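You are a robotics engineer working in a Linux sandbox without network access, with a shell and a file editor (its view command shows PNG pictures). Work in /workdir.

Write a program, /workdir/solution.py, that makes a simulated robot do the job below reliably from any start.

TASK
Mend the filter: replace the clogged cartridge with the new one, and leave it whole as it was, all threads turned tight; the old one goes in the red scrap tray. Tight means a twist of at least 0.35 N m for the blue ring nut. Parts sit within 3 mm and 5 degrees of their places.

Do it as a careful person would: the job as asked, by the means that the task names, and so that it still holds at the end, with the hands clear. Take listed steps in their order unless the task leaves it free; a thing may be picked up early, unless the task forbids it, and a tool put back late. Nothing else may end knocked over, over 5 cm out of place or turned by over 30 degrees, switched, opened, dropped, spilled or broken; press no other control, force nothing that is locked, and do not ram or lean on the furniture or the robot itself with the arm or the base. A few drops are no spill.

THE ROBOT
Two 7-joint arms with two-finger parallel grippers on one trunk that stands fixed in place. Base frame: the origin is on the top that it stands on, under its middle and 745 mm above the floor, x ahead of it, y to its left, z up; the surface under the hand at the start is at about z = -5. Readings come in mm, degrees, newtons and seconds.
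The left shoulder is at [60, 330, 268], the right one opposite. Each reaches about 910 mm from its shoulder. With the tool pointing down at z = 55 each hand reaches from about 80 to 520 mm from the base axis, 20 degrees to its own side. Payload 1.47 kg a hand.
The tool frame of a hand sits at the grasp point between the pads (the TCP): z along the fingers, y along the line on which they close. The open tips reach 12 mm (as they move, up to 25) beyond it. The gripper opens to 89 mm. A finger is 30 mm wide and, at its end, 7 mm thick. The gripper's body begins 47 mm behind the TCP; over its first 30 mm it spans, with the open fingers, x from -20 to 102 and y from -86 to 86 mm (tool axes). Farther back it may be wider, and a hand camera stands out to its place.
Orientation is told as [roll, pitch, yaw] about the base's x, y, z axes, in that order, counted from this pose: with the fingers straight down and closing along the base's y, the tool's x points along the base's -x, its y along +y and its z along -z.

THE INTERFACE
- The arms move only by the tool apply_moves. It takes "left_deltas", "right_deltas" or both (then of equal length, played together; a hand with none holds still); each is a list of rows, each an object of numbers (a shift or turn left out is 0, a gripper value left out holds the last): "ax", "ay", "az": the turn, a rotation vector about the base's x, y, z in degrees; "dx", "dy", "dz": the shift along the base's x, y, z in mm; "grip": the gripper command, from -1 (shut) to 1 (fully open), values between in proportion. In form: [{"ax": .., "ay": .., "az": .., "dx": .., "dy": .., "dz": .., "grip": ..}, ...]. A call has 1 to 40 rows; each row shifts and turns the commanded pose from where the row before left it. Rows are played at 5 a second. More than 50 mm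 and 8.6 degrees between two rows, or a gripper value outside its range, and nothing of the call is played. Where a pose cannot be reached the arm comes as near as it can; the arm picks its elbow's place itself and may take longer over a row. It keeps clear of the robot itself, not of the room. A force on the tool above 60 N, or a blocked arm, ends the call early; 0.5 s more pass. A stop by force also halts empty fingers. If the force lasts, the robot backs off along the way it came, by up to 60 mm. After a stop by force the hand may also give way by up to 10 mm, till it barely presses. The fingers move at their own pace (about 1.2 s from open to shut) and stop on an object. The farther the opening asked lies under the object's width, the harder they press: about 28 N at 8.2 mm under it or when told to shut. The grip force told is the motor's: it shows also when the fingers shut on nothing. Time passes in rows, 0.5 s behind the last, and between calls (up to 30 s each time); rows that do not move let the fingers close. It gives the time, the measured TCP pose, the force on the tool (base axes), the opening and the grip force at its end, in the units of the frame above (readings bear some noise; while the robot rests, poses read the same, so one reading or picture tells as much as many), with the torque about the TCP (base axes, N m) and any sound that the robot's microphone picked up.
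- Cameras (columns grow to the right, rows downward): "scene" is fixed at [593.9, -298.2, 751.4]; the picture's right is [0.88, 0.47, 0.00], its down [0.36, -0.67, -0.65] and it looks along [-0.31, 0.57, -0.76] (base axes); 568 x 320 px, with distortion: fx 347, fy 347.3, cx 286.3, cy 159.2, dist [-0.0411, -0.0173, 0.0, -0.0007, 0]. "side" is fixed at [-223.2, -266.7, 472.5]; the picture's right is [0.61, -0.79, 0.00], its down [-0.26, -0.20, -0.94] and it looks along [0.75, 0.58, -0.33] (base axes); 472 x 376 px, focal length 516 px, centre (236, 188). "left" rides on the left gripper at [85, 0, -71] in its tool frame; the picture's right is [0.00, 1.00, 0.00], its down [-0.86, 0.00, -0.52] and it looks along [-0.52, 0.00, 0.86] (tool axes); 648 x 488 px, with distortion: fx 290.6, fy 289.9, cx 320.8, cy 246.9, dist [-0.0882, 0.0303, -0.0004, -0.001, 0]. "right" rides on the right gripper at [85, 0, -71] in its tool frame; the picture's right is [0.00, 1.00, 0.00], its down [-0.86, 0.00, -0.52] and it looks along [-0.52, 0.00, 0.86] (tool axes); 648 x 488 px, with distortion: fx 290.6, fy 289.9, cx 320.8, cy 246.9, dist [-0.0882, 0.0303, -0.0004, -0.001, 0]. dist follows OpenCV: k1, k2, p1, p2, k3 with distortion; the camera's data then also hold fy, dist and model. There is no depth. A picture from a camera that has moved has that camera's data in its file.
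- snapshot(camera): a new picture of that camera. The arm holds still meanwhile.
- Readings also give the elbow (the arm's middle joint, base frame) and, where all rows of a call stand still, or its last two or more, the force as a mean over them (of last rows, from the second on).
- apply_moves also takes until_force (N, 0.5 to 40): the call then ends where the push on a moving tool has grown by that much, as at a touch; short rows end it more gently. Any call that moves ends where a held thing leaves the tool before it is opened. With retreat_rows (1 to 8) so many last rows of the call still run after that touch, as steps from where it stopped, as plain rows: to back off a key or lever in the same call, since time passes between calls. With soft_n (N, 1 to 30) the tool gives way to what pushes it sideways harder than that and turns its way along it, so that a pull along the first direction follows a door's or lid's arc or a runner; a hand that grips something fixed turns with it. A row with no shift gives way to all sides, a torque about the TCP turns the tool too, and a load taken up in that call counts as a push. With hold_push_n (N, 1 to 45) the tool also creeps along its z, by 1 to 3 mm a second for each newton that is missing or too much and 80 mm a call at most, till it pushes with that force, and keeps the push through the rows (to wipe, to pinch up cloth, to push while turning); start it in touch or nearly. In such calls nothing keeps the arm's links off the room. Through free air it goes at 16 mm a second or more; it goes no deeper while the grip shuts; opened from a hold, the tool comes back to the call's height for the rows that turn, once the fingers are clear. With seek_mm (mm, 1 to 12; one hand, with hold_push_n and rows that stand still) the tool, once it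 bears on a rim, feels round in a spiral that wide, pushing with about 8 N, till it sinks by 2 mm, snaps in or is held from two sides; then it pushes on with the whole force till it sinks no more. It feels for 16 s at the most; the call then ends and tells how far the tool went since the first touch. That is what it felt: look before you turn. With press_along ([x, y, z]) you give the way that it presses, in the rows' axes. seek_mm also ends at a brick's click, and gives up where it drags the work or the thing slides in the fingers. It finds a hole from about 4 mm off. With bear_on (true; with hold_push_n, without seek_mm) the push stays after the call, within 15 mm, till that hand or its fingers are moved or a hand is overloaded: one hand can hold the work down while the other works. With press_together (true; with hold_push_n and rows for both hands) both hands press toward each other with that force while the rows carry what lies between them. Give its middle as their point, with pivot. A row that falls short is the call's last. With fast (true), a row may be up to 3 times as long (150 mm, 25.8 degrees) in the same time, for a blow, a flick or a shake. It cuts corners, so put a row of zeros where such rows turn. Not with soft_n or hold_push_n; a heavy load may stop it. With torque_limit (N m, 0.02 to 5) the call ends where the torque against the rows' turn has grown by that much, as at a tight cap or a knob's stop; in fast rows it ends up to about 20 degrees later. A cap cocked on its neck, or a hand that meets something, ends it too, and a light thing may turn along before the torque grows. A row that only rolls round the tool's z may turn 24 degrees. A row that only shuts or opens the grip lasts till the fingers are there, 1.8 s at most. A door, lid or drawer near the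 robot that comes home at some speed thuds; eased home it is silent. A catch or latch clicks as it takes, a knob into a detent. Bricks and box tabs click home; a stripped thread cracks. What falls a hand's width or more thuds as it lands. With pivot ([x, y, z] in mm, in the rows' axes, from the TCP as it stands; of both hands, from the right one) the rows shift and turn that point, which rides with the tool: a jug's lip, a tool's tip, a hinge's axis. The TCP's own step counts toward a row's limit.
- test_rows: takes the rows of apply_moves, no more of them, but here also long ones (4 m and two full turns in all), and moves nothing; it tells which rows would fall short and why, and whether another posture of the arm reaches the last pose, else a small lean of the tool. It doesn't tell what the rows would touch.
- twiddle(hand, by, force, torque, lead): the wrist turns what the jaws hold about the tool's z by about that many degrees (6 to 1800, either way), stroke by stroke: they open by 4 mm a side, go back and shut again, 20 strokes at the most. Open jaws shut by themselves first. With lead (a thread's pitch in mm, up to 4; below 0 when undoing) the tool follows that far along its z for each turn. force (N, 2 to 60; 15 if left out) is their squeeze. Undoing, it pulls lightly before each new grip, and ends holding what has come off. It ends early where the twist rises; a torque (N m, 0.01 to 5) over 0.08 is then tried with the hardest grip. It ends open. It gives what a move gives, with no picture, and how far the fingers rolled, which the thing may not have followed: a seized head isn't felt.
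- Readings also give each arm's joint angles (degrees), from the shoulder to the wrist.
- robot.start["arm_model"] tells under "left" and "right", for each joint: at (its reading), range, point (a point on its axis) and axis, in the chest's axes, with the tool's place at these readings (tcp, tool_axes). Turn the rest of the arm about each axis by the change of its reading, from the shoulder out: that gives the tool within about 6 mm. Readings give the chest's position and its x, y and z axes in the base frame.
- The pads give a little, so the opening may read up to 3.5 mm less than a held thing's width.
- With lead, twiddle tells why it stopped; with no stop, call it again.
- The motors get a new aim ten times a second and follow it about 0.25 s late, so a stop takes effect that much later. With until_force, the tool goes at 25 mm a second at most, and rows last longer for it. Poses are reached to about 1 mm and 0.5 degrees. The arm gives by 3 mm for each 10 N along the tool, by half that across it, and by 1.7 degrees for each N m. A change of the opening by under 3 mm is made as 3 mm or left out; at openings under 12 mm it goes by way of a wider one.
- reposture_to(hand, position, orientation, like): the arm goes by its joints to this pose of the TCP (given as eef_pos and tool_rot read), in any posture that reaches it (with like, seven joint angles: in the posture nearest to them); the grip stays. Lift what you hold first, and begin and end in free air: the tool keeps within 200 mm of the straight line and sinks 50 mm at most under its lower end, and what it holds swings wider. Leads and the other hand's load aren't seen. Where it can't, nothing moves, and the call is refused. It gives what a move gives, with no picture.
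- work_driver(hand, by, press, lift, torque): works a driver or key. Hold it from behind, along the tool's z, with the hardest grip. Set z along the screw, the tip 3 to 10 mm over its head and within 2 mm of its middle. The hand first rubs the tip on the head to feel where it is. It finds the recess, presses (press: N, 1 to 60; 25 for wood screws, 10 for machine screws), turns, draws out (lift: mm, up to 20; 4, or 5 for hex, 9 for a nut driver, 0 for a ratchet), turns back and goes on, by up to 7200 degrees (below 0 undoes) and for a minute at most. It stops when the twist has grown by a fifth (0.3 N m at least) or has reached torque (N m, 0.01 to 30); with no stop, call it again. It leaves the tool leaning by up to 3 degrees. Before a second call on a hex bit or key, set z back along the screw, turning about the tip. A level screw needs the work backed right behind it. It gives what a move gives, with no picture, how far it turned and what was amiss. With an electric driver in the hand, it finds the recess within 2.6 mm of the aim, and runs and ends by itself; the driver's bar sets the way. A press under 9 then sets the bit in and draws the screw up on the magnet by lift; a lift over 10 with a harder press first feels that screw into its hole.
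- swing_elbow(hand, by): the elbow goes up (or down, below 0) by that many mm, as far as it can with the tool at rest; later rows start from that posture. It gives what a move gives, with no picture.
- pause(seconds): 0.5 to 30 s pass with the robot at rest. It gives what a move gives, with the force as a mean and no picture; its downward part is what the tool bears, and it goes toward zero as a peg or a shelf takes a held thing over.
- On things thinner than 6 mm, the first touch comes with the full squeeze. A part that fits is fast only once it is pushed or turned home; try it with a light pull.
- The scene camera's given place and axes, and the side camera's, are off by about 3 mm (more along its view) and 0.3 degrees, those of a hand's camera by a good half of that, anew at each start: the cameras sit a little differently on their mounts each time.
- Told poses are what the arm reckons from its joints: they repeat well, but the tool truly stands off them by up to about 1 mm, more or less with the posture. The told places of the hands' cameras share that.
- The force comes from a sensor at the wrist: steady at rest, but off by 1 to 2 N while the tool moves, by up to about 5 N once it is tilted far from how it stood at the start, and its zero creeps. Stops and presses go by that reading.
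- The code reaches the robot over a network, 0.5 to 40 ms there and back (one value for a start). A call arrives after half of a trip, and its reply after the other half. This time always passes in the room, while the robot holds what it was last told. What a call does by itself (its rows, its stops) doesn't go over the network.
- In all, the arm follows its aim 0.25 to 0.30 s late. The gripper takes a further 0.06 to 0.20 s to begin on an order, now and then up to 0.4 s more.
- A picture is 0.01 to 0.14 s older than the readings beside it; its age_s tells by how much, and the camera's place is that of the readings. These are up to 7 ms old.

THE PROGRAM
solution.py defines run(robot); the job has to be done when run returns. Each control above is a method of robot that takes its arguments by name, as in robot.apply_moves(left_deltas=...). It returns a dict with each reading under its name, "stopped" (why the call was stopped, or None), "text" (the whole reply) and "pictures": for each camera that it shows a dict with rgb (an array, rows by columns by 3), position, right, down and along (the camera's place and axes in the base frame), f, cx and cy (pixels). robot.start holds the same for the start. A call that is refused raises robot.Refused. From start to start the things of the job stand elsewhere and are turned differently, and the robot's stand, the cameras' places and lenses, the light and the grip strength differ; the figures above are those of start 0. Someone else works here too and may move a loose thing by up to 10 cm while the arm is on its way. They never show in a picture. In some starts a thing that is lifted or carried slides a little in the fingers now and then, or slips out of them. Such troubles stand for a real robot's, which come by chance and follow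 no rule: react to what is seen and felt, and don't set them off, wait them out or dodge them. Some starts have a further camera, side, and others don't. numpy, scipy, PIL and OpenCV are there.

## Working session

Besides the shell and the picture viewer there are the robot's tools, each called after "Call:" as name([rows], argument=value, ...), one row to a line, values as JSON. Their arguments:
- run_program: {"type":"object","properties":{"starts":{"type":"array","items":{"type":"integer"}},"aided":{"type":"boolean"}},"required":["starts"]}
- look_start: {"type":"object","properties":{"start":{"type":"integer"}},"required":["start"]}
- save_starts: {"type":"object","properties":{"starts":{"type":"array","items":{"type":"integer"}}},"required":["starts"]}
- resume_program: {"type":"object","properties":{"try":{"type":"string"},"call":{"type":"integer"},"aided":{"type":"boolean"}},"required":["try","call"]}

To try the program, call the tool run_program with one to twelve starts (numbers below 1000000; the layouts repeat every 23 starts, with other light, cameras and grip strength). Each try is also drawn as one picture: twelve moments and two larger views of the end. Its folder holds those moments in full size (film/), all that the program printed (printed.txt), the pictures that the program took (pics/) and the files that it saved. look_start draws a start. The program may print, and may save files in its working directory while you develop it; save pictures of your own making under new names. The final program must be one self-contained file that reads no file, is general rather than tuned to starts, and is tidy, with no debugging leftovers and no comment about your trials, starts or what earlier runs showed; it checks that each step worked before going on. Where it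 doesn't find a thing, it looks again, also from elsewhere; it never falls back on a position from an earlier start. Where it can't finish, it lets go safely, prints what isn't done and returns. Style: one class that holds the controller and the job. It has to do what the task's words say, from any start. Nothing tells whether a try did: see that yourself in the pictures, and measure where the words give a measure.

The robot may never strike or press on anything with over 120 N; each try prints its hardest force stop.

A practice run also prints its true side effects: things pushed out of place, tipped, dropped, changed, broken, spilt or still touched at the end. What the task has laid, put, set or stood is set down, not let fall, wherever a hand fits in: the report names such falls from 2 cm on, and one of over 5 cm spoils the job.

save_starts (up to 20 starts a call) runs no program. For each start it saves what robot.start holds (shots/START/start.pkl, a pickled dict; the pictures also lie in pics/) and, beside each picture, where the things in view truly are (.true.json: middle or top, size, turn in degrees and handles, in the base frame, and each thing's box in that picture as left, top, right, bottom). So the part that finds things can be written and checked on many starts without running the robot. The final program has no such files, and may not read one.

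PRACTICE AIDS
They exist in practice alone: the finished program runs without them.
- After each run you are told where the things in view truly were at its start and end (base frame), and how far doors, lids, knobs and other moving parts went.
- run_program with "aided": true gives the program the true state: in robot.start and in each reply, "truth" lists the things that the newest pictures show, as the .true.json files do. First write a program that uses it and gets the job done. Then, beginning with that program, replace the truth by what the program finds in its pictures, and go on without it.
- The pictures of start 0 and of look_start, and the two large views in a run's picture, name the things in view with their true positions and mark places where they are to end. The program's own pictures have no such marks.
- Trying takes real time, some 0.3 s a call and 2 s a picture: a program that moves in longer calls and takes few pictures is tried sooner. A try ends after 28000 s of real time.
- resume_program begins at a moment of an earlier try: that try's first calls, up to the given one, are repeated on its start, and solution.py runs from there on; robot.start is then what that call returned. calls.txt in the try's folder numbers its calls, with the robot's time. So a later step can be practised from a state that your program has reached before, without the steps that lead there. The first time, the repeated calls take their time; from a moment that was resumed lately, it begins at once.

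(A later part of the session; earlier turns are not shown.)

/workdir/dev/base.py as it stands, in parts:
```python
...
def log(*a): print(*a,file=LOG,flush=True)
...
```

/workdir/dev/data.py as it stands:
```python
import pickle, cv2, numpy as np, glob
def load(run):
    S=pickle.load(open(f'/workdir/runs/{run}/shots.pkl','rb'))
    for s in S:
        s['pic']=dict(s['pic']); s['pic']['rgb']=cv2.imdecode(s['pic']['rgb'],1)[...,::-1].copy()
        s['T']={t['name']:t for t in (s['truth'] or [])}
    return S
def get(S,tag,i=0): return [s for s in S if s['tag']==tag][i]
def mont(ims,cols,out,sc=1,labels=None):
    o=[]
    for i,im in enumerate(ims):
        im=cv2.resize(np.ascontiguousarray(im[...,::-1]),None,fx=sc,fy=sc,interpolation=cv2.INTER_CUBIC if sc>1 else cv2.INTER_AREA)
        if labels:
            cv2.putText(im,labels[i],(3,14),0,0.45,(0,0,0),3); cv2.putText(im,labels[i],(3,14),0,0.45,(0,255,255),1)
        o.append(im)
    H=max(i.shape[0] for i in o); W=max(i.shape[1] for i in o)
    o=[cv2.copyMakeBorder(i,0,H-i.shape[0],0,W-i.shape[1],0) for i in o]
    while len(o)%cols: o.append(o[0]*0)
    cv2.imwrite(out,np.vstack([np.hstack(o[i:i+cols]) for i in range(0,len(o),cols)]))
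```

```bash
cd /workdir; python3 - <<'E'
import re
L=open('runs/012_start11/log.txt').read().split('\n')
out=''
for l in L:
    if l.startswith('      '):
        m=re.findall(r'-?[\d.]+',l); out+=f' | {l.split()[0][:4]} {m[0]},{m[1]},{m[2]} y{m[6]}'.replace('.0','')
    else: out+='\n'+re.sub(r' cmd \[[^\]]*\]','',l)[:230]
print(out)
E
```

```text
 | blue 397,62,115 y-113 | lime 397,62,51 y-117
start t 346.8 [396.7, 61.5, 129.0] [0.2, -0.3, 51.5] F [-0.28, -0.37, 0.67] T [0.05, 0.01, 0.0] gap 49.2 27.5 j7 -89.8 
regrip t 355.4 [396.8, 61.7, 129.1] [0.0, 0.1, -128.5] F [-0.51, -0.11, 0.38] T [0.03, -0.04, 0.0] gap 49.2 27.5 j7 90.0 
stroke t 359.1 [396.9, 62.0, 128.2] [-0.1, -0.1, 51.7] F [-0.5, 2.39, 5.5] T [0.08, -0.01, 0.05] gap 49.2 27.1 j7 -89.8  | blue 397,62,114 y67 | lime 397,62,51 y-117
regrip t 368.2 [396.6, 61.3, 125.2] [0.1, 0.1, -128.2] F [-0.38, -0.06, 0.37] T [0.03, -0.01, 0.0] gap 49.2 27.6 j7 90.4 
stroke t 372.3 [397.2, 62.0, 124.1] [0.1, -0.1, 51.9] F [-1.38, 3.7, 5.3] T [0.08, 0.0, 0.03] gap 49.2 27.6 j7 -89.6  | blue 397,62,113 y-113 | lime 397,62,51 y-117
regrip t 378.1 [396.8, 61.8, 121.3] [0.1, 0.2, -128.2] F [-0.11, -0.37, 0.28] T [0.05, -0.04, 0.0] gap 49.2 27.5 j7 90.7 
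stroke t 381.8 [397.0, 61.8, 120.4] [0.0, 0.2, 51.7] F [-0.59, 1.53, 5.52] T [0.08, 0.04, 0.05] gap 49.2 27.8 j7 -89.9  | blue 397,62,112 y67 | lime 397,62,51 y-117
regrip t 390.6 [397.1, 61.7, 117.1] [0.1, -0.1, -127.9] F [-0.32, -0.22, 0.34] T [0.03, -0.06, 0.02] gap 49.2 26.9 j7 90.6 
stroke t 394.7 [397.1, 61.7, 116.5] [-0.1, -0.1, 51.7] F [-0.84, 1.96, 5.91] T [0.09, 0.06, 0.05] gap 49.2 27.5 j7 -89.3  | blue 397,62,111 y-114 | lime 397,62,51 y-117
regrip t 403.5 [396.9, 61.6, 113.4] [0.0, -0.1, -127.9] F [-0.22, -0.12, 0.21] T [0.02, -0.05, 0.0] gap 49.2 27.2 j7 90.8 
stroke t 407.6 [397.0, 61.9, 112.3] [-0.2, -0.1, 51.7] F [-0.71, 2.35, 5.97] T [0.05, 0.01, 0.04] gap 49.2 28.1 j7 -89.0  | blue 397,62,110 y66 | lime 397,62,51 y-117
regrip t 416.7 [396.7, 61.3, 109.1] [0.1, 0.0, -128.0] F [-0.22, -0.01, 0.2] T [0.04, 0.0, -0.01] gap 49.2 27.6 j7 91.1 
stroke t 420.8 [397.2, 62.0, 108.1] [0.1, -0.1, 52.1] F [-0.95, 2.21, 5.85] T [0.05, 0.08, 0.02] gap 49.2 27.6 j7 -88.2  | blue 397,62,109 y-114 | lime 397,62,51 y-117
regrip t 429.6 [396.6, 61.4, 105.0] [0.1, 0.0, -128.0] F [-0.26, -0.03, 0.33] T [0.03, -0.02, 0.01] gap 49.2 27.4 j7 91.3 
slow t 440.5 [397.4, 61.7, 103.5] [-0.2, 0.1, 52.2] F [-5.17, 4.77, 15.46] T [0.11, 0.12, 0.05] gap 49.2 27.4 j7 -88.0  | blue 397,61,108 y67 | lime 397,61,51 y-117
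regrip t 449.6 [396.6, 60.9, 97.1] [0.1, 0.0, -127.9] F [-0.3, -0.09, 0.28] T [0.02, -0.04, 0.0] gap 48.8 26.8 j7 91.7 
slow t 451.1 [396.5, 61.1, 97.0] [0.1, 0.0, -142.9] F [-0.5, 0.3, 0.6] T [0.03, -0.05, -0.09] gap 48.8 27.0 j7 76.8 ['stopped in row 4 (left hand): the torque grew by the amount asked; the commanded pose is now the measured one'] | blue 397,61,108 y52 | lime 397,61,51 y-117
inch t 452.4 [396.5, 61.0, 97.0] [0.2, 0.1, -144.8] F [-7.11, 5.22, 15.54] T [0.04, 0.04, 0.05] gap 48.8 27.2 j7 74.9  | blue 397,61,108 y50 | lime 397,61,51 y-117
inch t 453.8 [396.5, 61.0, 97.0] [0.4, 0.1, -146.7] F [-6.51, 4.97, 14.29] T [0.06, 0.05, 0.06] gap 48.8 27.5 j7 72.9  | blue 397,61,108 y48 | lime 397,61,51 y-117
inch t 455.2 [396.5, 61.0, 96.9] [0.3, 0.2, -148.8] F [-7.24, 5.64, 14.99] T [-0.1, -0.02, 0.05] gap 48.8 27.2 j7 71.0  | blue 397,61,108 y46 | lime 397,61,51 y-117
inch t 456.6 [396.5, 61.0, 96.9] [0.4, 0.2, -150.4] F [-6.65, 4.99, 14.74] T [0.08, 0.02, 0.06] gap 48.8 27.5 j7 69.4  | blue 397,61,108 y44 | lime 397,61,51 y-117
inch t 458.0 [396.5, 61.0, 96.8] [0.5, 0.2, -152.3] F [-6.78, 4.44, 14.91] T [0.11, 0.07, 0.28] gap 48.8 27.7 j7 67.5  | blue 397,61,108 y42 | lime 397,61,51 y-117
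inch t 459.4 [396.5, 61.1, 96.7] [0.4, 0.2, -154.0] F [-7.17, 4.88, 15.08] T [0.06, 0.0, 0.28] gap 48.8 27.6 j7 65.8  | blue 397,61,108 y41 | lime 397,61,51 y-117
inch t 460.7 [396.7, 61.1, 96.4] [0.3, 0.1, -156.1] F [-7.63, 4.6, 14.94] T [0.15, -0.05, 0.34] gap 48.8 27.3 j7 63.6  | blue 397,61,108 y39 | lime 397,61,51 y-117
inch t 462.1 [396.7, 61.1, 96.4] [0.4, 0.3, -158.1] F [-7.22, 4.56, 15.23] T [0.09, 0.05, 0.34] gap 48.8 26.8 j7 61.8  | blue 397,61,108 y37 | lime 397,61,51 y-117
inch t 463.5 [396.9, 61.1, 96.3] [0.3, 0.1, -160.0] F [-7.54, 4.37, 14.3] T [-0.04, -0.19, 0.38] gap 48.8 27.7 j7 59.7  | blue 397,61,108 y35 | lime 397,61,51 y-117
inch t 464.9 [396.8, 61.1, 96.1] [0.3, 0.3, -162.0] F [-7.73, 4.77, 15.04] T [-0.08, -0.02, 0.39] gap 48.8 27.5 j7 57.9  | blue 397,61,108 y33 | lime 397,61,51 y-117
inch t 466.2 [396.9, 61.1, 96.0] [0.4, 0.3, -163.9] F [-7.72, 4.39, 15.64] T [0.08, 0.01, 0.37] gap 48.8 27.0 j7 56.0  | blue 397,61,108 y32 | lime 397,61,51 y-117
inch t 467.6 [396.9, 61.2, 96.0] [0.4, 0.3, -165.9] F [-7.43, 4.19, 14.69] T [0.06, -0.04, 0.38] gap 48.8 27.6 j7 53.9  | blue 397,61,108 y30 | lime 397,61,51 y-117
inch t 469.0 [397.4, 61.4, 96.0] [0.4, 0.2, -167.9] F [-7.02, 4.3, 14.33] T [-0.03, -0.11, 0.51] gap 49.2 27.5 j7 51.8  | blue 398,61,108 y28 | lime 398,61,51 y-118
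inch t 470.4 [397.7, 61.4, 95.5] [0.2, 0.1, -169.4] F [-5.99, 4.35, 14.22] T [0.08, -0.09, 0.67] gap 49.2 28.1 j7 50.4  | blue 398,61,108 y28 | lime 398,61,51 y-118
```

```bash
cd /workdir
python3 -c "
import sys; sys.path.insert(0,'dev')
from data import *
S=load('010_start0')
tags=['calib','near dome on filter','near seal on filter','empty housing','near new','near seal','near dome','near nut']
mont([get(S,t)['pic']['rgb'][150:330,240:400] for t in tags],4,'v.png',2.6,tags)
"
```

```text
(no output)
```

View /workdir/v.png

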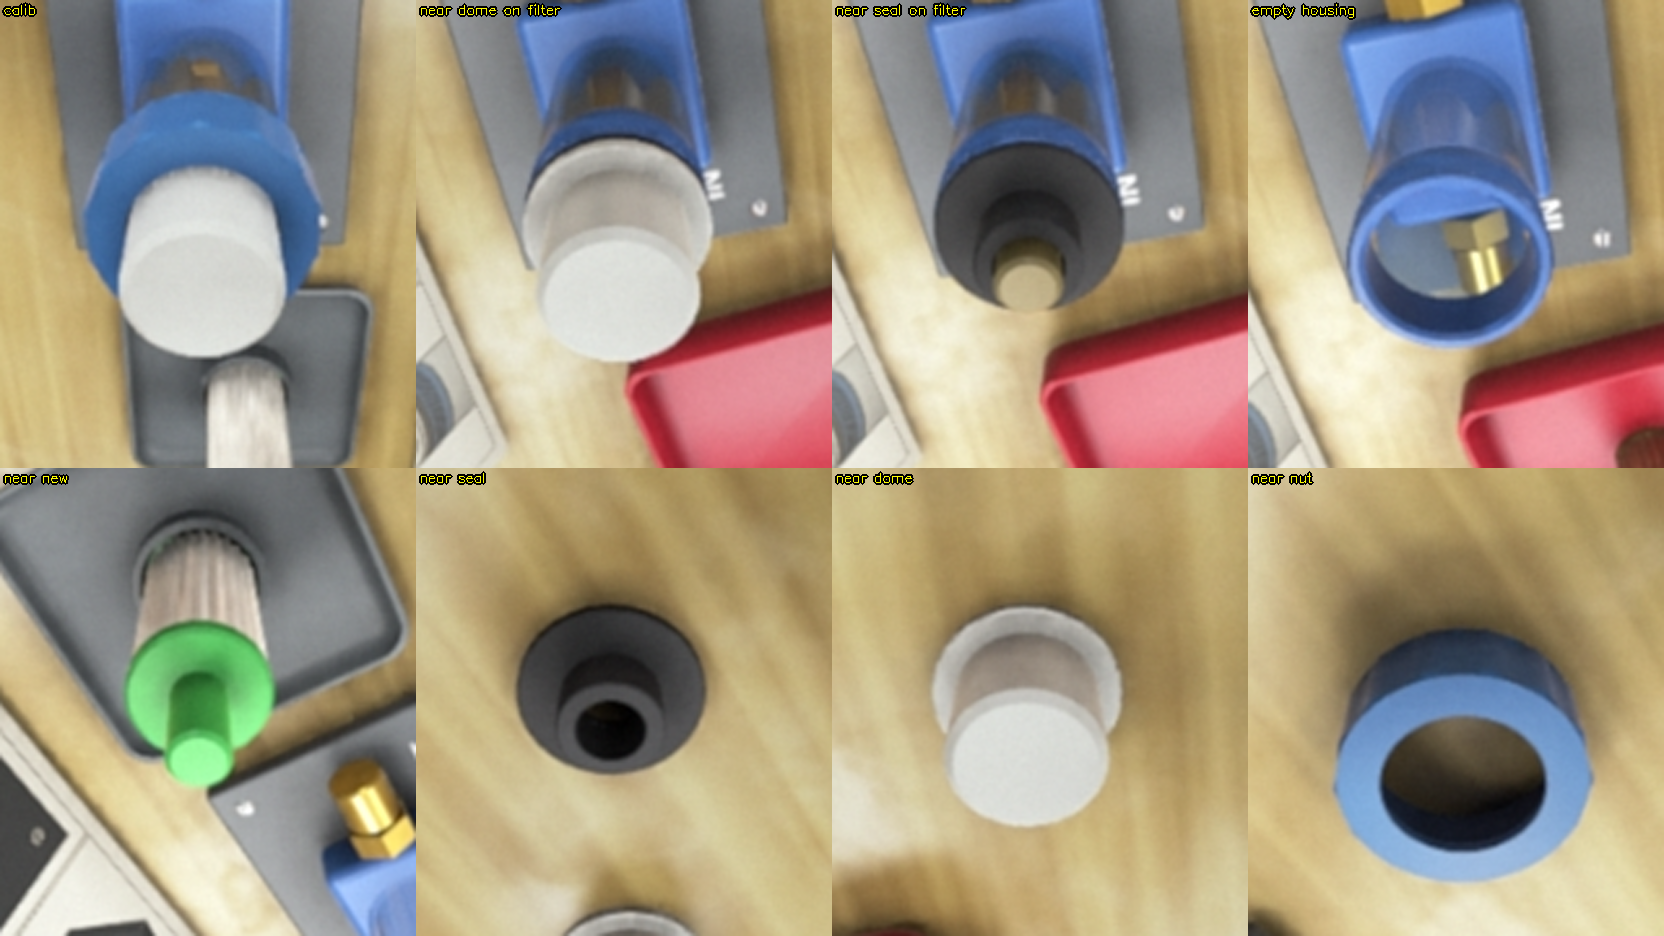

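```bash
cd /workdir; python3 -c "
import sys; sys.path.insert(0,'dev')
from data import *
ims=[];L=[]
for n in (0,5,11,12,13,15,19,21):
    S=load(f'010_start{n}'); ims.append(get(S,'survey')['pic']['rgb']); L.append(str(n))
    if n==21: ims.append(get(S,'over tray')['pic']['rgb']); L.append('tray')
mont(ims,3,'v.png',0.8,L)
"
```

```text
(no output)
```

View /workdir/v.png

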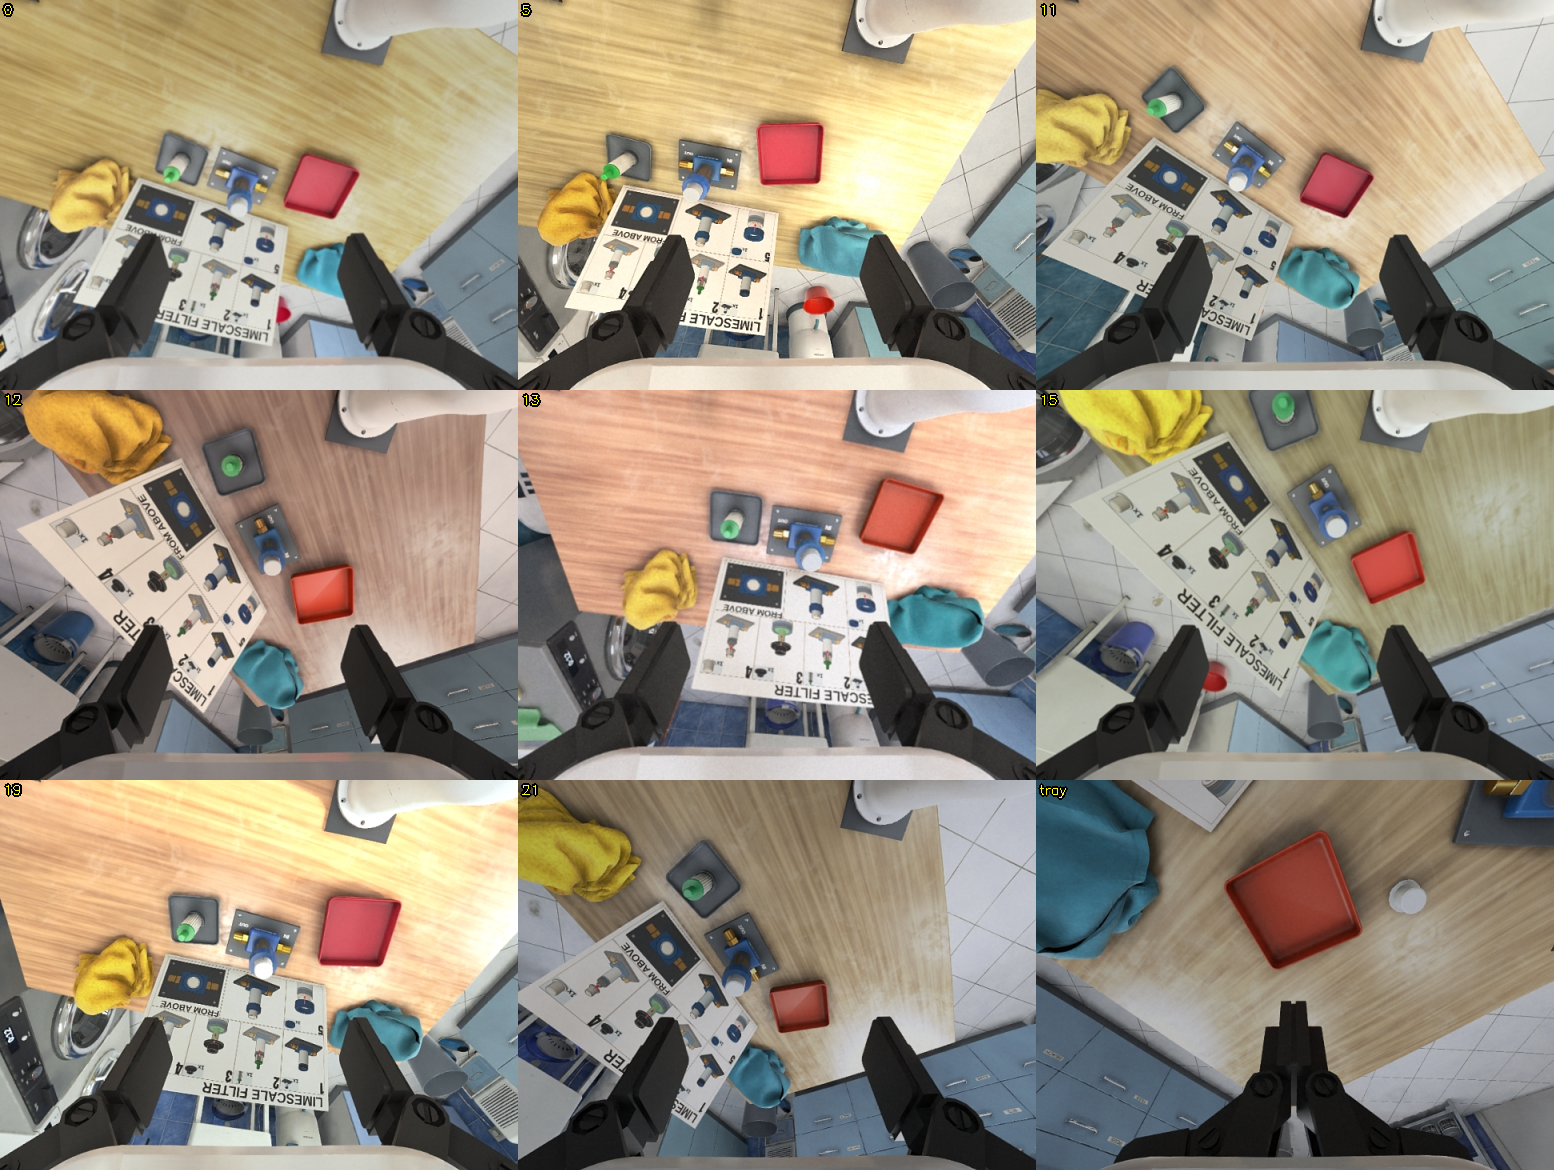

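```bash
cd /workdir; mkdir -p src; cat > src/a_vision.py <<'E'
"""Replace the clogged cartridge of the limescale filter and screw the filter tight again.

The left hand does the work and finds every part with its own camera, by fitting the outline of
a model made of stacked cylinders. The right hand helps where two parts stick together.
Lengths are in mm, angles in degrees and forces in newtons, all in the base frame.
"""
from collections import namedtuple

import cv2
import numpy as np
from scipy.optimize import least_squares
from scipy.spatial.transform import Rotation

# A shape is a tuple of drums along its own z, at nominal size. A pose scales and places it.
Drum = namedtuple("Drum", "radius low high paint bore", defaults=(0.0,))
Pose = namedtuple("Pose", "foot axis size")
View = namedtuple("View", "position axes lens slopes grain paints clear")
Outline = namedtuple("Outline", "edge tangent patch paint")

UP = np.array([0.0, 0.0, 1.0])
NUT, DOME, SEAL, OLD, NEW, NECK = "ring nut", "dome", "seal disc", "clogged cartridge", "new cartridge", "neck"
SHAPES = {
    NUT: (Drum(26.5, 0, 21, "blue", 17.5),),
    DOME: (Drum(22, 0, 3, "white"), Drum(16.5, 3, 31, "white")),
    SEAL: (Drum(22, 0, 4, "black"), Drum(12, 4, 18, "black", 8)),
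    OLD: (Drum(17.3, 0, 80, "brown"), Drum(17.5, 80, 83, None), Drum(7, 83, 110, None)),
    NEW: (Drum(17.3, 0, 80, "white"), Drum(17.5, 80, 83, "green"), Drum(7, 83, 110, "green")),
    NECK: (Drum(22, -14, 0, "blue", 18.5),),
}
SEAT = {NECK: 0, OLD: -84, NEW: -84, SEAL: 0, DOME: 4, NUT: -9}  # each foot over the neck's rim


def unit(vector):
    return vector / np.maximum(np.linalg.norm(vector, axis=-1, keepdims=True), 1e-9)


def ramp(value, low, high):
    return np.clip((value - low) / (high - low), 0, 1)


def stack(*names):
    """The shape of these parts put together, with the foot of the first as its origin."""
    return tuple(drum._replace(low=drum.low + SEAT[name] - SEAT[names[0]], high=drum.high + SEAT[name] - SEAT[names[0]])
                 for name in names for drum in SHAPES[name])


def make_view(picture):
    """Camera model, edge maps and paint maps of a picture."""
    image = cv2.GaussianBlur(picture["rgb"].astype(np.float32), (0, 0), 0.8)
    slopes = [cv2.Sobel(image, cv2.CV_32F, i, 1 - i, scale=1 / 8) for i in (1, 0)]
    doubled = ((slopes[0] + 1j * slopes[1]) ** 2).sum(2)
    doubled /= np.abs(doubled) + 60
    grain = cv2.GaussianBlur(np.dstack([doubled.real, doubled.imag]), (0, 0), 1.0)
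    red, green, blue = cv2.split(image)
    value = image.max(2)
    tint = (value - image.min(2)) / (value + 15)
    warm = ramp((red - blue) / (red + 15), 0.1, 0.25) * ramp((red - green) / (red + 15), 0.0, 0.12)
    paints = {
        "blue": ramp((blue - red) / (blue + 15), 0.12, 0.3) * ramp((blue - green) / (blue + 15), 0.0, 0.1),
        "green": ramp((green - np.maximum(red, blue)) / (green + 15), 0.05, 0.18),
        "red": ramp((red - green) / (red + 15), 0.36, 0.46) * ramp((green - blue) / (red - blue + 15.5), 0.32, 0.22),
        "white": ramp(tint, 0.38, 0.22) * ramp(value, 60, 100),
        "black": ramp(tint, 0.4, 0.25) * ramp(value, 135, 95),
        "brown": warm * ramp(value, 190, 140),
    }
    lens = (picture["f"], picture.get("fy", picture["f"]), picture["cx"], picture["cy"], *picture.get("dist", [0] * 5))
    axes = np.array([picture["right"], picture["down"], picture["along"]], float)
    return View(np.array(picture["position"], float), axes, lens, slopes, grain, paints, np.ones(value.shape, np.float32))


def remount(view, mount):
    """The view with its camera shifted and turned on its mount (mm and degrees, in its own axes)."""
    turn = Rotation.from_rotvec(mount[3:], degrees=True).as_matrix()
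    return view._replace(position=view.position + mount[:3] @ view.axes, axes=turn.T @ view.axes)


def project(view, points):
    fx, fy, cx, cy, k1, k2, p1, p2, k3 = view.lens
    local = (points - view.position) @ view.axes.T
    depth = np.maximum(local[..., 2], 1.0)
    x, y = local[..., 0] / depth, local[..., 1] / depth
    r2 = np.minimum(x * x + y * y, 2.5)
    radial = 1 + r2 * (k1 + r2 * (k2 + r2 * k3))
    return np.stack([fx * (x * radial + 2 * p1 * x * y + p2 * (r2 + 2 * x * x)) + cx,
                     fy * (y * radial + 2 * p2 * x * y + p1 * (r2 + 2 * y * y)) + cy], -1)


def sample(image, pixels):
    """The image's values at an array of pixels with two leading axes; zero outside it."""
    return cv2.remap(image, pixels.astype(np.float32), None, cv2.INTER_LINEAR)


def outline(shape, pose, eye, spacing=3.0):
    """Points on the edges and on the painted faces that an eye sees, as offsets from the foot."""
    toward = (eye - pose.foot) / pose.size
    side = unit(np.cross(pose.axis, toward + [1e-3, 2e-3, 0]))
    frame = np.array([np.cross(side, pose.axis), side, pose.axis])
    eye = frame @ toward

    def circle(radius, height, step):
        angle = np.linspace(0, 2 * np.pi, max(6, int(2 * np.pi * radius / step)), endpoint=False)
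        spoke = np.stack([np.cos(angle), np.sin(angle), 0 * angle], 1)
        return radius * spoke + height * UP, np.cross(UP, spoke)

    def in_sight(points):
        ray = eye - points
        a, b = (ray[:, :2] ** 2).sum(1) + 1e-9, (ray[:, :2] * points[:, :2]).sum(1)
        free = np.ones(len(points), bool)
        for drum in shape:
            reach = b * b - a * ((points[:, :2] ** 2).sum(1) - (drum.radius - 0.3) ** 2)
            root = np.sqrt(np.maximum(reach, 0))
            ends = (np.array([[drum.low + 0.3], [drum.high - 0.3]]) - points[:, 2]) / (ray[:, 2] + 1e-9)
            enter, leave = np.maximum((-b - root) / a, ends.min(0)), np.minimum((root - b) / a, ends.max(0))
            free &= (reach <= 0) | (leave <= np.maximum(enter, 0))
        return free

    edges, patches, paints = [], [], []
    for drum in shape:
        for height in (drum.low, drum.high):
            edges += [circle(radius, height, spacing) for radius in (drum.radius, drum.bore) if radius]
        heights = np.arange(drum.low + spacing / 2, drum.high, spacing)
        near = drum.radius / max(eye[0], drum.radius)
        for sign in (-1, 1):
            flank = drum.radius * np.array([near, sign * np.sqrt(1 - near ** 2), 0])
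            edges.append((flank + heights[:, None] * UP, np.tile(UP, (len(heights), 1))))
        if drum.paint:
            rings = [(drum.radius, height) for height in np.arange(drum.low + 4, drum.high - 2, 4 * spacing)]
            rings += [(max(drum.radius - 3, (drum.radius + drum.bore) / 2), end) for end in (drum.low, drum.high)]
            points = np.vstack([circle(radius, height, 3 * spacing)[0] for radius, height in rings])
            patches.append(points)
            paints += [drum.paint] * len(points)
    edge, tangent = (np.vstack(column) for column in zip(*edges))
    patch = np.vstack(patches)
    seen, shown = in_sight(edge), in_sight(patch)
    return Outline(pose.size * edge[seen] @ frame, tangent[seen] @ frame,
                   pose.size * patch[shown] @ frame, np.array(paints)[shown])


def normals(view, points, tangents):
    along = unit(project(view, points + 0.2 * tangents) - project(view, points))
    return along[:, ::-1] * [1, -1]


def likeness(shape, pose, view, shifts=np.zeros((1, 3)), spacing=3.0):
    """How well (0 to 1) edges and paint in the view agree with the shape, for each shift of its pose."""
    line = outline(shape, pose, view.position, spacing)
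    feet = (pose.foot + shifts)[:, None]
    nx, ny = normals(view, pose.foot + line.edge, line.tangent).T

    def mean(values, pixels):
        weights = sample(view.clear, pixels)
        return (values * weights).sum(1) / np.maximum(weights.sum(1), 0.3 * weights.shape[1])

    pixels = project(view, feet + line.edge)
    grain = sample(view.grain, pixels)
    edges = mean(grain[..., 0] * (nx * nx - ny * ny) + grain[..., 1] * 2 * nx * ny, pixels)
    shares = []
    for paint in set(line.paint):
        pixels = project(view, feet + line.patch[line.paint == paint])
        shares.append(mean(sample(view.paints[paint], pixels), pixels))
    return np.maximum(edges, 0) * np.prod(shares, 0) ** (1 / len(shares))


def grid(reach, step):
    ticks = np.arange(-round(reach / step), round(reach / step) + 1) * step
    return np.array([[x, y, 0.0] for x in ticks for y in ticks])


def search(shape, guesses, views, reach):
    """The best (likeness, pose) among level shifts of the guessed poses by up to reach."""
    def best(pose, shifts, spacing):
        scores = np.mean([likeness(shape, pose, view, shifts, spacing) for view in views], 0)
        return scores.max(), pose._replace(foot=pose.foot + shifts[scores.argmax()])

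    coarse, fine = grid(min(reach, 40), 3), grid(3, 0.5)
    cells = grid(max(reach - 1, 0), 80)
    found = [best(pose._replace(foot=pose.foot + cell), coarse, 7.0) for pose in guesses for cell in cells]
    found.sort(key=lambda item: -item[0])
    return max((best(pose, fine, 3.0) for _, pose in found[:5]), key=lambda item: item[0])


def nearest_edges(view, pixels, across, reach):
    """For each pixel: the offset along its normal to a strong edge close by, and a weight for it."""
    steps = np.arange(-reach - 1, reach + 1.1, 0.25)
    spots = pixels[:, None] + steps[:, None] * across[:, None]
    slope = sum(sample(view.slopes[i], spots) * across[:, i, None, None] for i in (0, 1))
    strength = cv2.GaussianBlur(np.linalg.norm(slope, axis=2), (9, 1), 1.5)
    peaks = strength[:, 1:-1] * (strength[:, 1:-1] > np.maximum(strength[:, :-2], strength[:, 2:]))
    pick = (np.sqrt(peaks) * np.exp(-(steps[1:-1] / reach) ** 2)).argmax(1)
    weight = ramp(peaks[np.arange(len(pick)), pick], 3, 20) * sample(view.clear, pixels[None])[0]
    return steps[pick + 1], weight


def refine(shape, pose, views, rise=0.0, lean=0.0, growth=0.0, slack=0.0):
    """Fit the pose to the edges in the views, and return it with a correction of the camera's mount.

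    rise, lean, growth and slack tell how far its height, axis, size and the mount may be off.
    """
    spread = np.array([10, 10, rise, lean, lean, lean, growth] + [slack] * 3 + [slack / 10] * 3)
    free = spread > 0

    def unpack(values):
        change = np.zeros(len(spread))
        change[free] = values * spread[free]
        return change[:3], Rotation.from_rotvec(change[3:6], degrees=True).as_matrix(), 1 + change[6], change[7:]

    def pixels_of(values):
        shift, turn, scale, mount = unpack(values)
        return [project(remount(view, mount), pose.foot + shift + scale * line.edge @ turn.T)
                for view, line in zip(views, lines)]

    def misfit(values):
        errors = [((now - goal) * across).sum(1) * weight for now, (goal, across, weight) in zip(pixels_of(values), pairs)]
        errors = np.concatenate(errors)
        return np.concatenate([0.5 * np.sign(errors) * np.sqrt(np.log1p((errors / (0.3 * reach)) ** 2)), values])

    lines = [outline(shape, pose, view.position, 2.0) for view in views]
    values = np.zeros(free.sum())
    for reach in (5, 3, 2, 2):
        pairs = []
        for view, line, pixels in zip(views, lines, pixels_of(values)):
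            across = normals(view, pose.foot + line.edge, line.tangent)
            offset, weight = nearest_edges(view, pixels, across, reach)
            pairs.append((pixels + offset[:, None] * across, across, weight))
        values = least_squares(misfit, values, diff_step=None, method="lm", max_nfev=200).x
    shift, turn, scale, mount = unpack(values)
    return Pose(pose.foot + shift, turn @ pose.axis, pose.size * scale), mount
E
cat > dev/t1.py <<'E'
import sys,time; sys.path[:0]=['dev','src']
from data import *
from a_vision import *
np.set_printoptions(precision=2,suppress=True,linewidth=170)
def draw(img,shape,pose,view,sc=3,half=80):
    l=outline(shape,pose,view.position,2.0); px=project(view,pose.foot+l.edge); c=px.mean(0).astype(int)
    im=cv2.copyMakeBorder(img,300,300,300,300,0)[c[1]-half+300:c[1]+half+300,c[0]-half+300:c[0]+half+300]
    im=cv2.resize(im,None,fx=sc,fy=sc,interpolation=cv2.INTER_CUBIC)
    for p in (px-c+half+.5)*sc-.5: cv2.circle(im,tuple(np.round(p).astype(int).tolist()),1,(255,0,255),-1)
    return im
if __name__=='__main__':
  ims=[]
  for n in (0,5,11,12,13,15,19,21):
    S=load(f'010_start{n}'); s0=get(S,'survey'); T=s0['T']
    F=np.array(T['limescale filter']['centre']); F[2]=T['limescale filter']['foot_top_z'][1]; s=T['clogged cartridge']['size'][2]/110
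    v=make_view(s0['pic']); t=time.time(); sh=stack(NECK,DOME,NUT)
    sc,p=search(sh,[Pose(np.array([360,130,-5+118*k]),UP,k) for k in (.93,1,1.07)],[v],200)
    sn,pn=search(SHAPES[NEW],[Pose(np.array([300,0,-1]),UP,s)],[v],280)
    print(n,'%.2f'%sc,p.foot-F,p.size,'%.3f'%s,'new %.2f'%sn,pn.foot[:2]-T['new cartridge']['centre'][:2],'%.1fs'%(time.time()-t))
    V=[make_view(x['pic']) for x in S[1:5]]
    sc,p=search(sh,[Pose(np.array([*p.foot[:2],z]),UP,(z+5)/118) for z in range(98,130,3)],V[:1]+[v],20)
    p,m=refine(sh,p,V[:1]+[v],rise=10,growth=.05)
    sc,p=search(sh,[p._replace(foot=p.foot+[0,0,z]) for z in range(-8,9,2)],V,6)
    t=time.time();p,m=refine(sh,p,V+[v],rise=10,growth=.05,slack=1.7)
    print('    %.2f'%sc,p.foot-F,'%.3f'%(p.size/s),m,'%.1fs'%(time.time()-t))
    ims.append(draw(S[3]['pic']['rgb'],sh,p,remount(V[2],m),2.5))
  mont(ims,4,'v.png')
E
python3 dev/t1.py
```

```text
Traceback (most recent call last):
  File "/workdir/dev/t1.py", line 15, in <module>
    F=np.array(T['limescale filter']['centre']); F[2]=T['limescale filter']['foot_top_z'][1]; s=T['clogged cartridge']['size'][2]/110
               ~^^^^^^^^^^^^^^^^^^^^
KeyError: 'limescale filter'
```

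View /workdir/v.png

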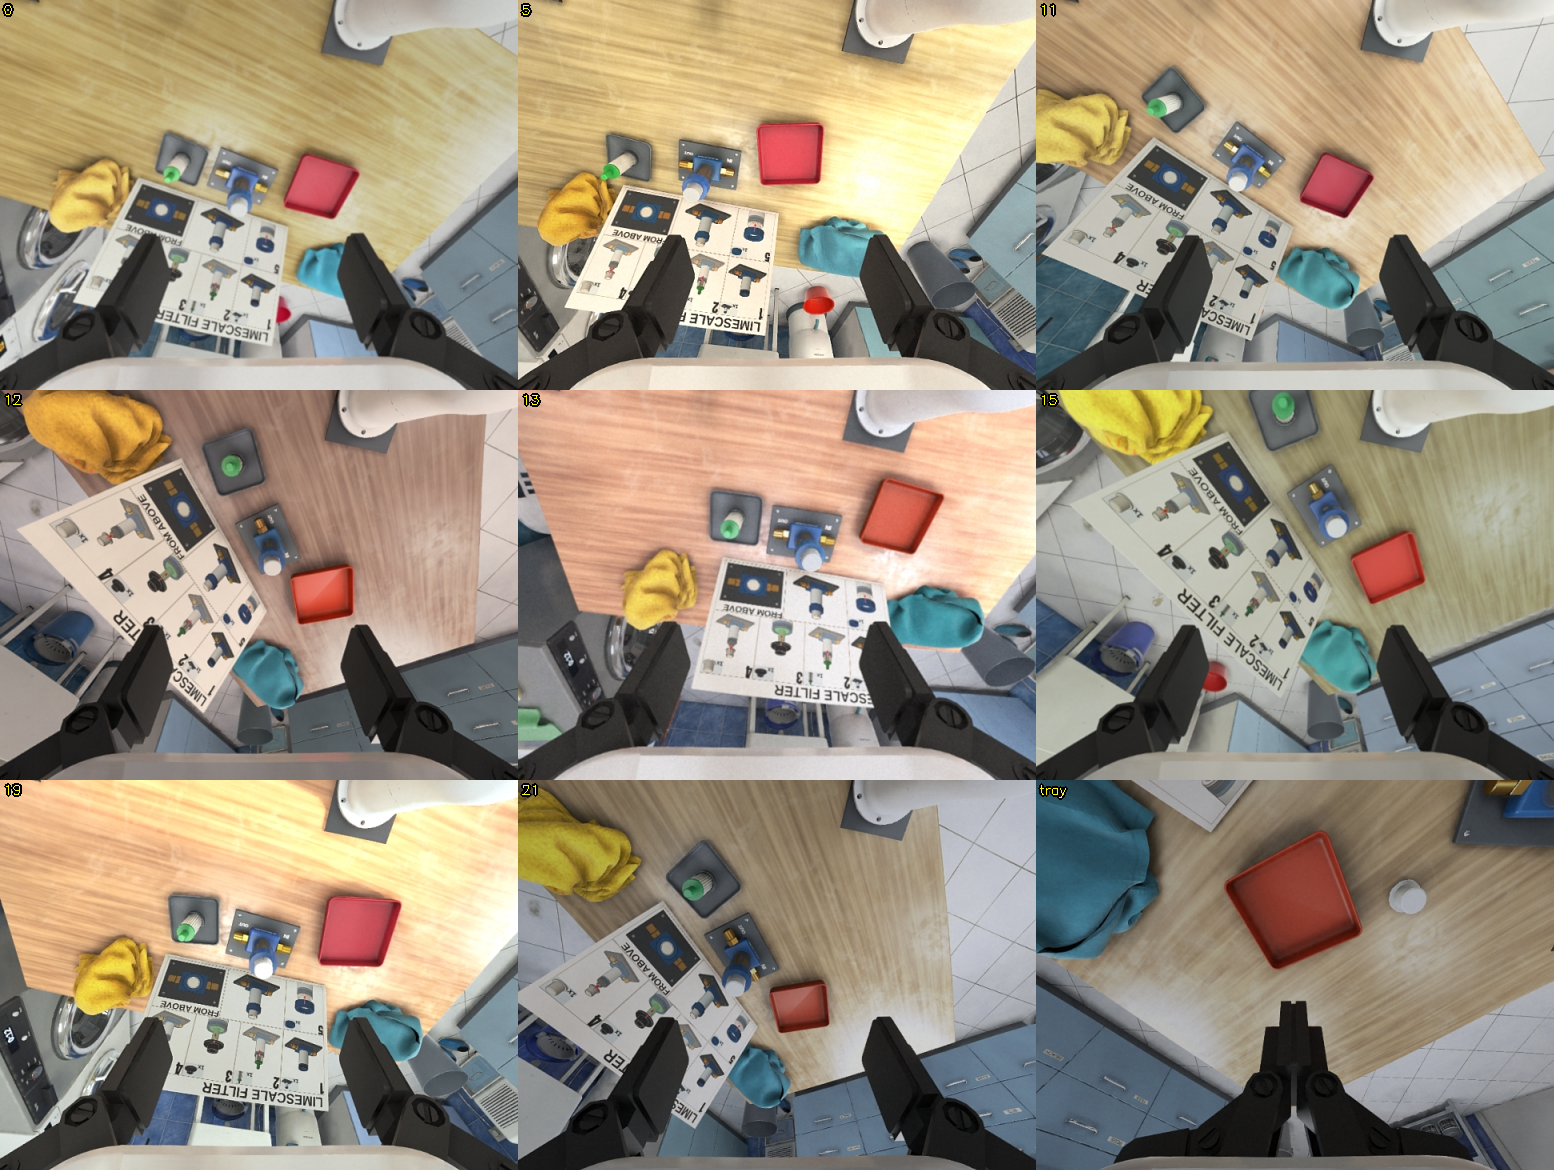

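```bash
cd /workdir; python3 -c "
import sys; sys.path.insert(0,'dev')
from data import *
S=load('010_start0')
for s in S[:4]+S[30:32]: print(s['tag'],list(s['T']), [k for k in s['pic']])
print({k:v for k,v in S[3]['pic'].items() if k!='rgb'})
"; head -c 900 runs/010_start0/log.txt
```

```text
survey ['new cartridge', 'white filter dome', 'blue ring nut', 'clogged cartridge', 'filter scrap'] ['position', 'right', 'down', 'along', 'f', 'cx', 'cy', 'fy', 'dist', 'model', 'age_s', 'rgb']
far filter ['new cartridge', 'white filter dome', 'blue ring nut', 'clogged cartridge', 'filter scrap', 'limescale filter', 'limescale filter leaflet', 'spares tray', 'red scrap tray'] ['position', 'right', 'down', 'along', 'f', 'cx', 'cy', 'fy', 'dist', 'model', 'age_s', 'rgb']
calib ['new cartridge', 'white filter dome', 'blue ring nut', 'clogged cartridge', 'filter scrap', 'limescale filter', 'limescale filter leaflet', 'spares tray', 'red scrap tray', 'yellow t-shirt'] ['position', 'right', 'down', 'along', 'f', 'cx', 'cy', 'fy', 'dist', 'model', 'age_s', 'rgb']
calib ['new cartridge', 'white filter dome', 'blue ring nut', 'clogged cartridge', 'filter scrap', 'limescale filter', 'limescale filter leaflet', 'spares tray', 'red scrap tray', 'yellow t-shirt'] ['position', 'right', 'down', 'along', 'f', 'cx', 'cy', 'fy', 'dist', 'model', 'age_s', 'rgb']
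hover new ['new cartridge', 'black seal disc', 'white filter dome', 'blue ring nut', 'clogged cartridge', 'filter scrap', 'limescale filter', 'limescale filter leaflet', 'spares tray', 'red scrap tray', 'yellow t-shirt'] ['position', 'right', 'down', 'along', 'f', 'cx', 'cy', 'fy', 'dist', 'model', 'age_s', 'rgb']
fitted new ['new cartridge', 'black seal disc', 'white filter dome', 'blue ring nut', 'clogged cartridge', 'filter scrap', 'limescale filter', 'limescale filter leaflet', 'spares tray', 'red scrap tray'] ['position', 'right', 'down', 'along', 'f', 'cx', 'cy', 'fy', 'dist', 'model', 'age_s', 'rgb']
{'position': array([512. , 106.7, 270.1]), 'right': array([-0.4421, -0.897 , -0.003 ]), 'down': array([-0.7693,  0.3775,  0.5153]), 'along': array([-0.4611,  0.2301, -0.857 ]), 'f': 290.6, 'cx': 320.8, 'cy': 246.9, 'fy': 289.9, 'dist': array([-0.0882,  0.0303, -0.0004, -0.001 ,  0.    ]), 'model': 'radial', 'age_s': 0.024}
[-28.6, -45.4, 2.0, 121.8, 1.7, 103.6, 123.1]
repost [65.4, -35.0, -13.5, 109.7, -7.9, 104.6, -119.0] [18.0, 449.9, 537.1]
survey t 9.6 [264.4, 149.7, 450.1] [0.1, 0.1, 8.8] F [0.2, 0.0, -0.2] T [0.0, 0.02, 0.0] gap 88.7 0.1 j7 -119.0 cmd [265.0, 150.0, 450.0, 0.0, 0.0, 8.7] 
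      new cartridge [411.0, -5.0, 54.0] [35.0, 35.0, 110.0] -106.0 0 [-1.0, 109.0]
      white filter dome [436.0, 144.0, 133.0] [44.0, 44.0, 32.0] -105.0 0 [117.0, 149.0]
      blue ring nut [436.0, 144.0, 114.0] [54.0, 54.0, 21.0] -105.0 0 [104.0, 125.0]
      clogged cartridge [436.0, 144.0, 84.0] [35.0, 35.0, 110.0] -105.0 0 [29.0, 139.0]
      limescale filter [436.0, 144.0, 54.0] [150.0, 110.0, 118.0] -105.0 0 [-5.0, 113.0]
{'blue ring nut': array([283.26455094,  81.39772219,   0.        ]), 'white filter dome': array([290.52144246, 224.39190922,   0.        ]), 'black seal disc': array([231.17888581, 157.4706
```

```bash
cd /workdir; sed -i "s/T=s0\['T'\]/T=S[1]['T']|s0['T']/" dev/t1.py; python3 dev/t1.py
```

```text
0 0.50 [ 1.5 -4.   0. ] 1 1.000 new 0.55 [ 2. -4.] 0.5s
    0.37 [ 0.68  0.8  -1.46] 0.991 [1.66 0.51 0.21 0.14 0.37 0.05] 0.2s
5 0.56 [ 0.5   1.5  -3.26] 0.93 0.982 new 0.58 [-1.  6.] 0.5s
    0.58 [-0.38  0.06 -2.14] 0.987 [-0.11 -0.65 -0.42  0.09 -0.16 -0.07] 0.1s
11 0.56 [ 0.5   0.   -1.26] 0.93 0.945 new 0.59 [0.5 0. ] 0.5s
    0.57 [0.01 0.2  0.58] 0.986 [-0.79  0.3   0.08 -0.01  0.11 -0.04] 0.1s
12 0.51 [ 1.5  -1.5  -5.26] 0.93 0.964 new 0.52 [ 0.  -3.5] 0.5s
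    0.50 [-0.29  0.12 -0.37] 0.984 [ 0.2  -0.07  0.11 -0.22  0.23  0.1 ] 0.1s
13 0.55 [ 0.  -1.5 -7. ] 1 1.036 new 0.62 [-2.5 -2.5] 0.5s
    0.53 [-0.32 -1.06 -2.39] 1.001 [ 0.56  1.28  0.89 -0.01  0.1   0.03] 0.1s
15 0.62 [ 3.5   1.   -8.26] 0.93 0.982 new 0.61 [ 0.5 -1. ] 0.5s
    0.57 [ 0.28  0.4  -1.8 ] 0.999 [ 0.44 -0.61 -0.22  0.    0.09  0.1 ] 0.1s
19 0.59 [ 4. -1. -5.] 1 1.018 new 0.58 [ 2. -2.] 0.5s
    0.43 [ 0.23 -0.42  0.56] 0.994 [ 1.53 -0.83 -0.6   0.04 -0.02 -0.06] 0.1s
21 0.52 [ 3.5  -3.5  -4.74] 1.07 1.082 new 0.44 [-0.5 -5. ] 0.5s
    0.49 [ 0.83 -0.24  4.44] 0.985 [ 0.13  1.53  1.   -0.22  0.22  0.02] 0.1s/workdir/src/a_vision.py:61: RuntimeWarning: divide by zero encountered in divide
  "red": ramp((red - green) / (red + 15), 0.36, 0.46) * ramp((green - blue) / (red - blue + 15.5), 0.32, 0.22),
```

View /workdir/v.png

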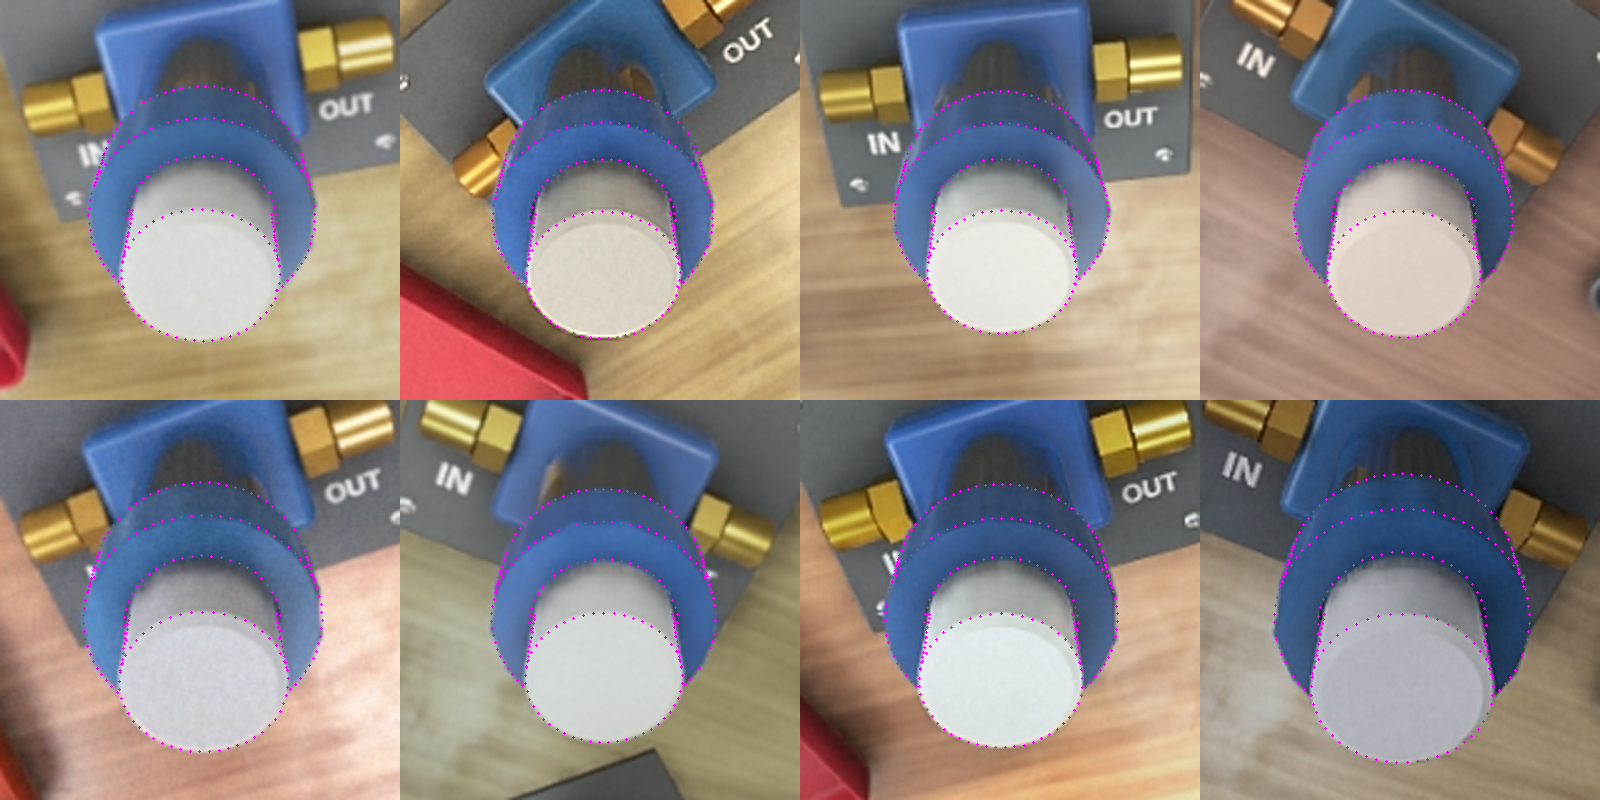

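```bash
cd /workdir; python3 - <<'E'
import json,numpy as np
R=[]
for n in range(23):
    T={}
    import glob
    for f in glob.glob(f'shots/{n}/pics/*.true.json'):
        d=json.load(open(f)); d=d if isinstance(d,list) else d.get('things',d)
        for t in d: T[t['name']]=t
    try:
        f=T['limescale filter']; zh=f['foot_top_z'][1]
        R.append([T['clogged cartridge']['size'][2],n,f['foot_top_z'][0],zh-f['foot_top_z'][0]]+[x for k in ('blue ring nut','white filter dome','clogged cartridge') for x in (T[k]['size'][0],T[k]['foot_top_z'][0]-zh,T[k]['foot_top_z'][1]-zh)]+[T['new cartridge']['size'][2],T['new cartridge']['foot_top_z'][0]-f['foot_top_z'][0]]+T['red scrap tray']['size'])
    except KeyError as e: print(n,e)
print('len n z0 H | nut d,lo,hi | dome | old | newlen foot | tray')
print(np.array(sorted(R)).astype(int))
E
```

```text
2 'red scrap tray'
len n z0 H | nut d,lo,hi | dome | old | newlen foot | tray
[[102  14  -8 109  50  -9  11  40   3  33  32 -78  24 102   3 142 142  30]
 [104  11  -5 111  51  -8  12  41   4  35  33 -79  25 104   3 142 142  28]
 [104  17  -2 112  51  -8  12  41   4  34  33 -80  25 104   4 162 162  30]
 [104  20  -3 111  51  -8  12  41   4  34  33 -79  25 104   4 149 149  28]
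 [106   3  -2 113  52  -8  12  42   4  35  34 -81  25 106   4 158 158  30]
 [106  10  -2 114  52  -8  12  42   4  35  34 -81  25 106   4 145 145  30]
 [106  12  -4 114  52  -9  11  42   3  34  34 -81  25 106   4 155 155  28]
 [107  18  -2 116  53  -9  12  43   4  35  34 -82  25 107   4 162 162  28]
 [108   4  -1 116  53  -9  12  43   4  35  34 -83  25 108   4 155 155  32]
 [108   5  -8 116  53  -9  12  43   4  35  34 -82  25 108   4 147 147  28]
 [108  15  -2 115  53  -8  12  43   4  36  34 -82  26 108   3 152 152  28]
 [109   8  -2 117  54  -9  12  43   4  35  35 -84  25 109   3 146 146  31]
 [110   0  -5 118  54  -9  12  44   4  36  35 -84  26 110   4 149 149  31]
 [110   6  -2 118  54  -8  13  44   4  36  35 -84  26 110   4 161 161  32]
 [112   9  -9 120  55  -8  13  45   5  37  36 -85  27 112   4 141 141  32]
 [112  19  -2 120  55  -8  13  45   5  37  36 -85  27 112   4 162 162  30]
 [114   7  -4 121  56  -9  13  45   5  38  36 -86  27 114   4 160 160  32]
 [114  13  -2 122  56  -9  13  45   5  38  36 -87  27 114   4 143 143  28]
 [114  22  -5 122  56  -9  13  45   4  37  36 -87  27 114   4 160 160  28]
 [115   1  -1 124  57  -9  13  46   4  38  37 -88  27 115   5 156 156  30]
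 [116  16  -7 124  57  -9  13  46   4  38  37 -88  27 116   4 138 138  28]
 [119  21  -1 127  58  -9  13  47   4  39  38 -90  28 119   4 150 150  30]]
```

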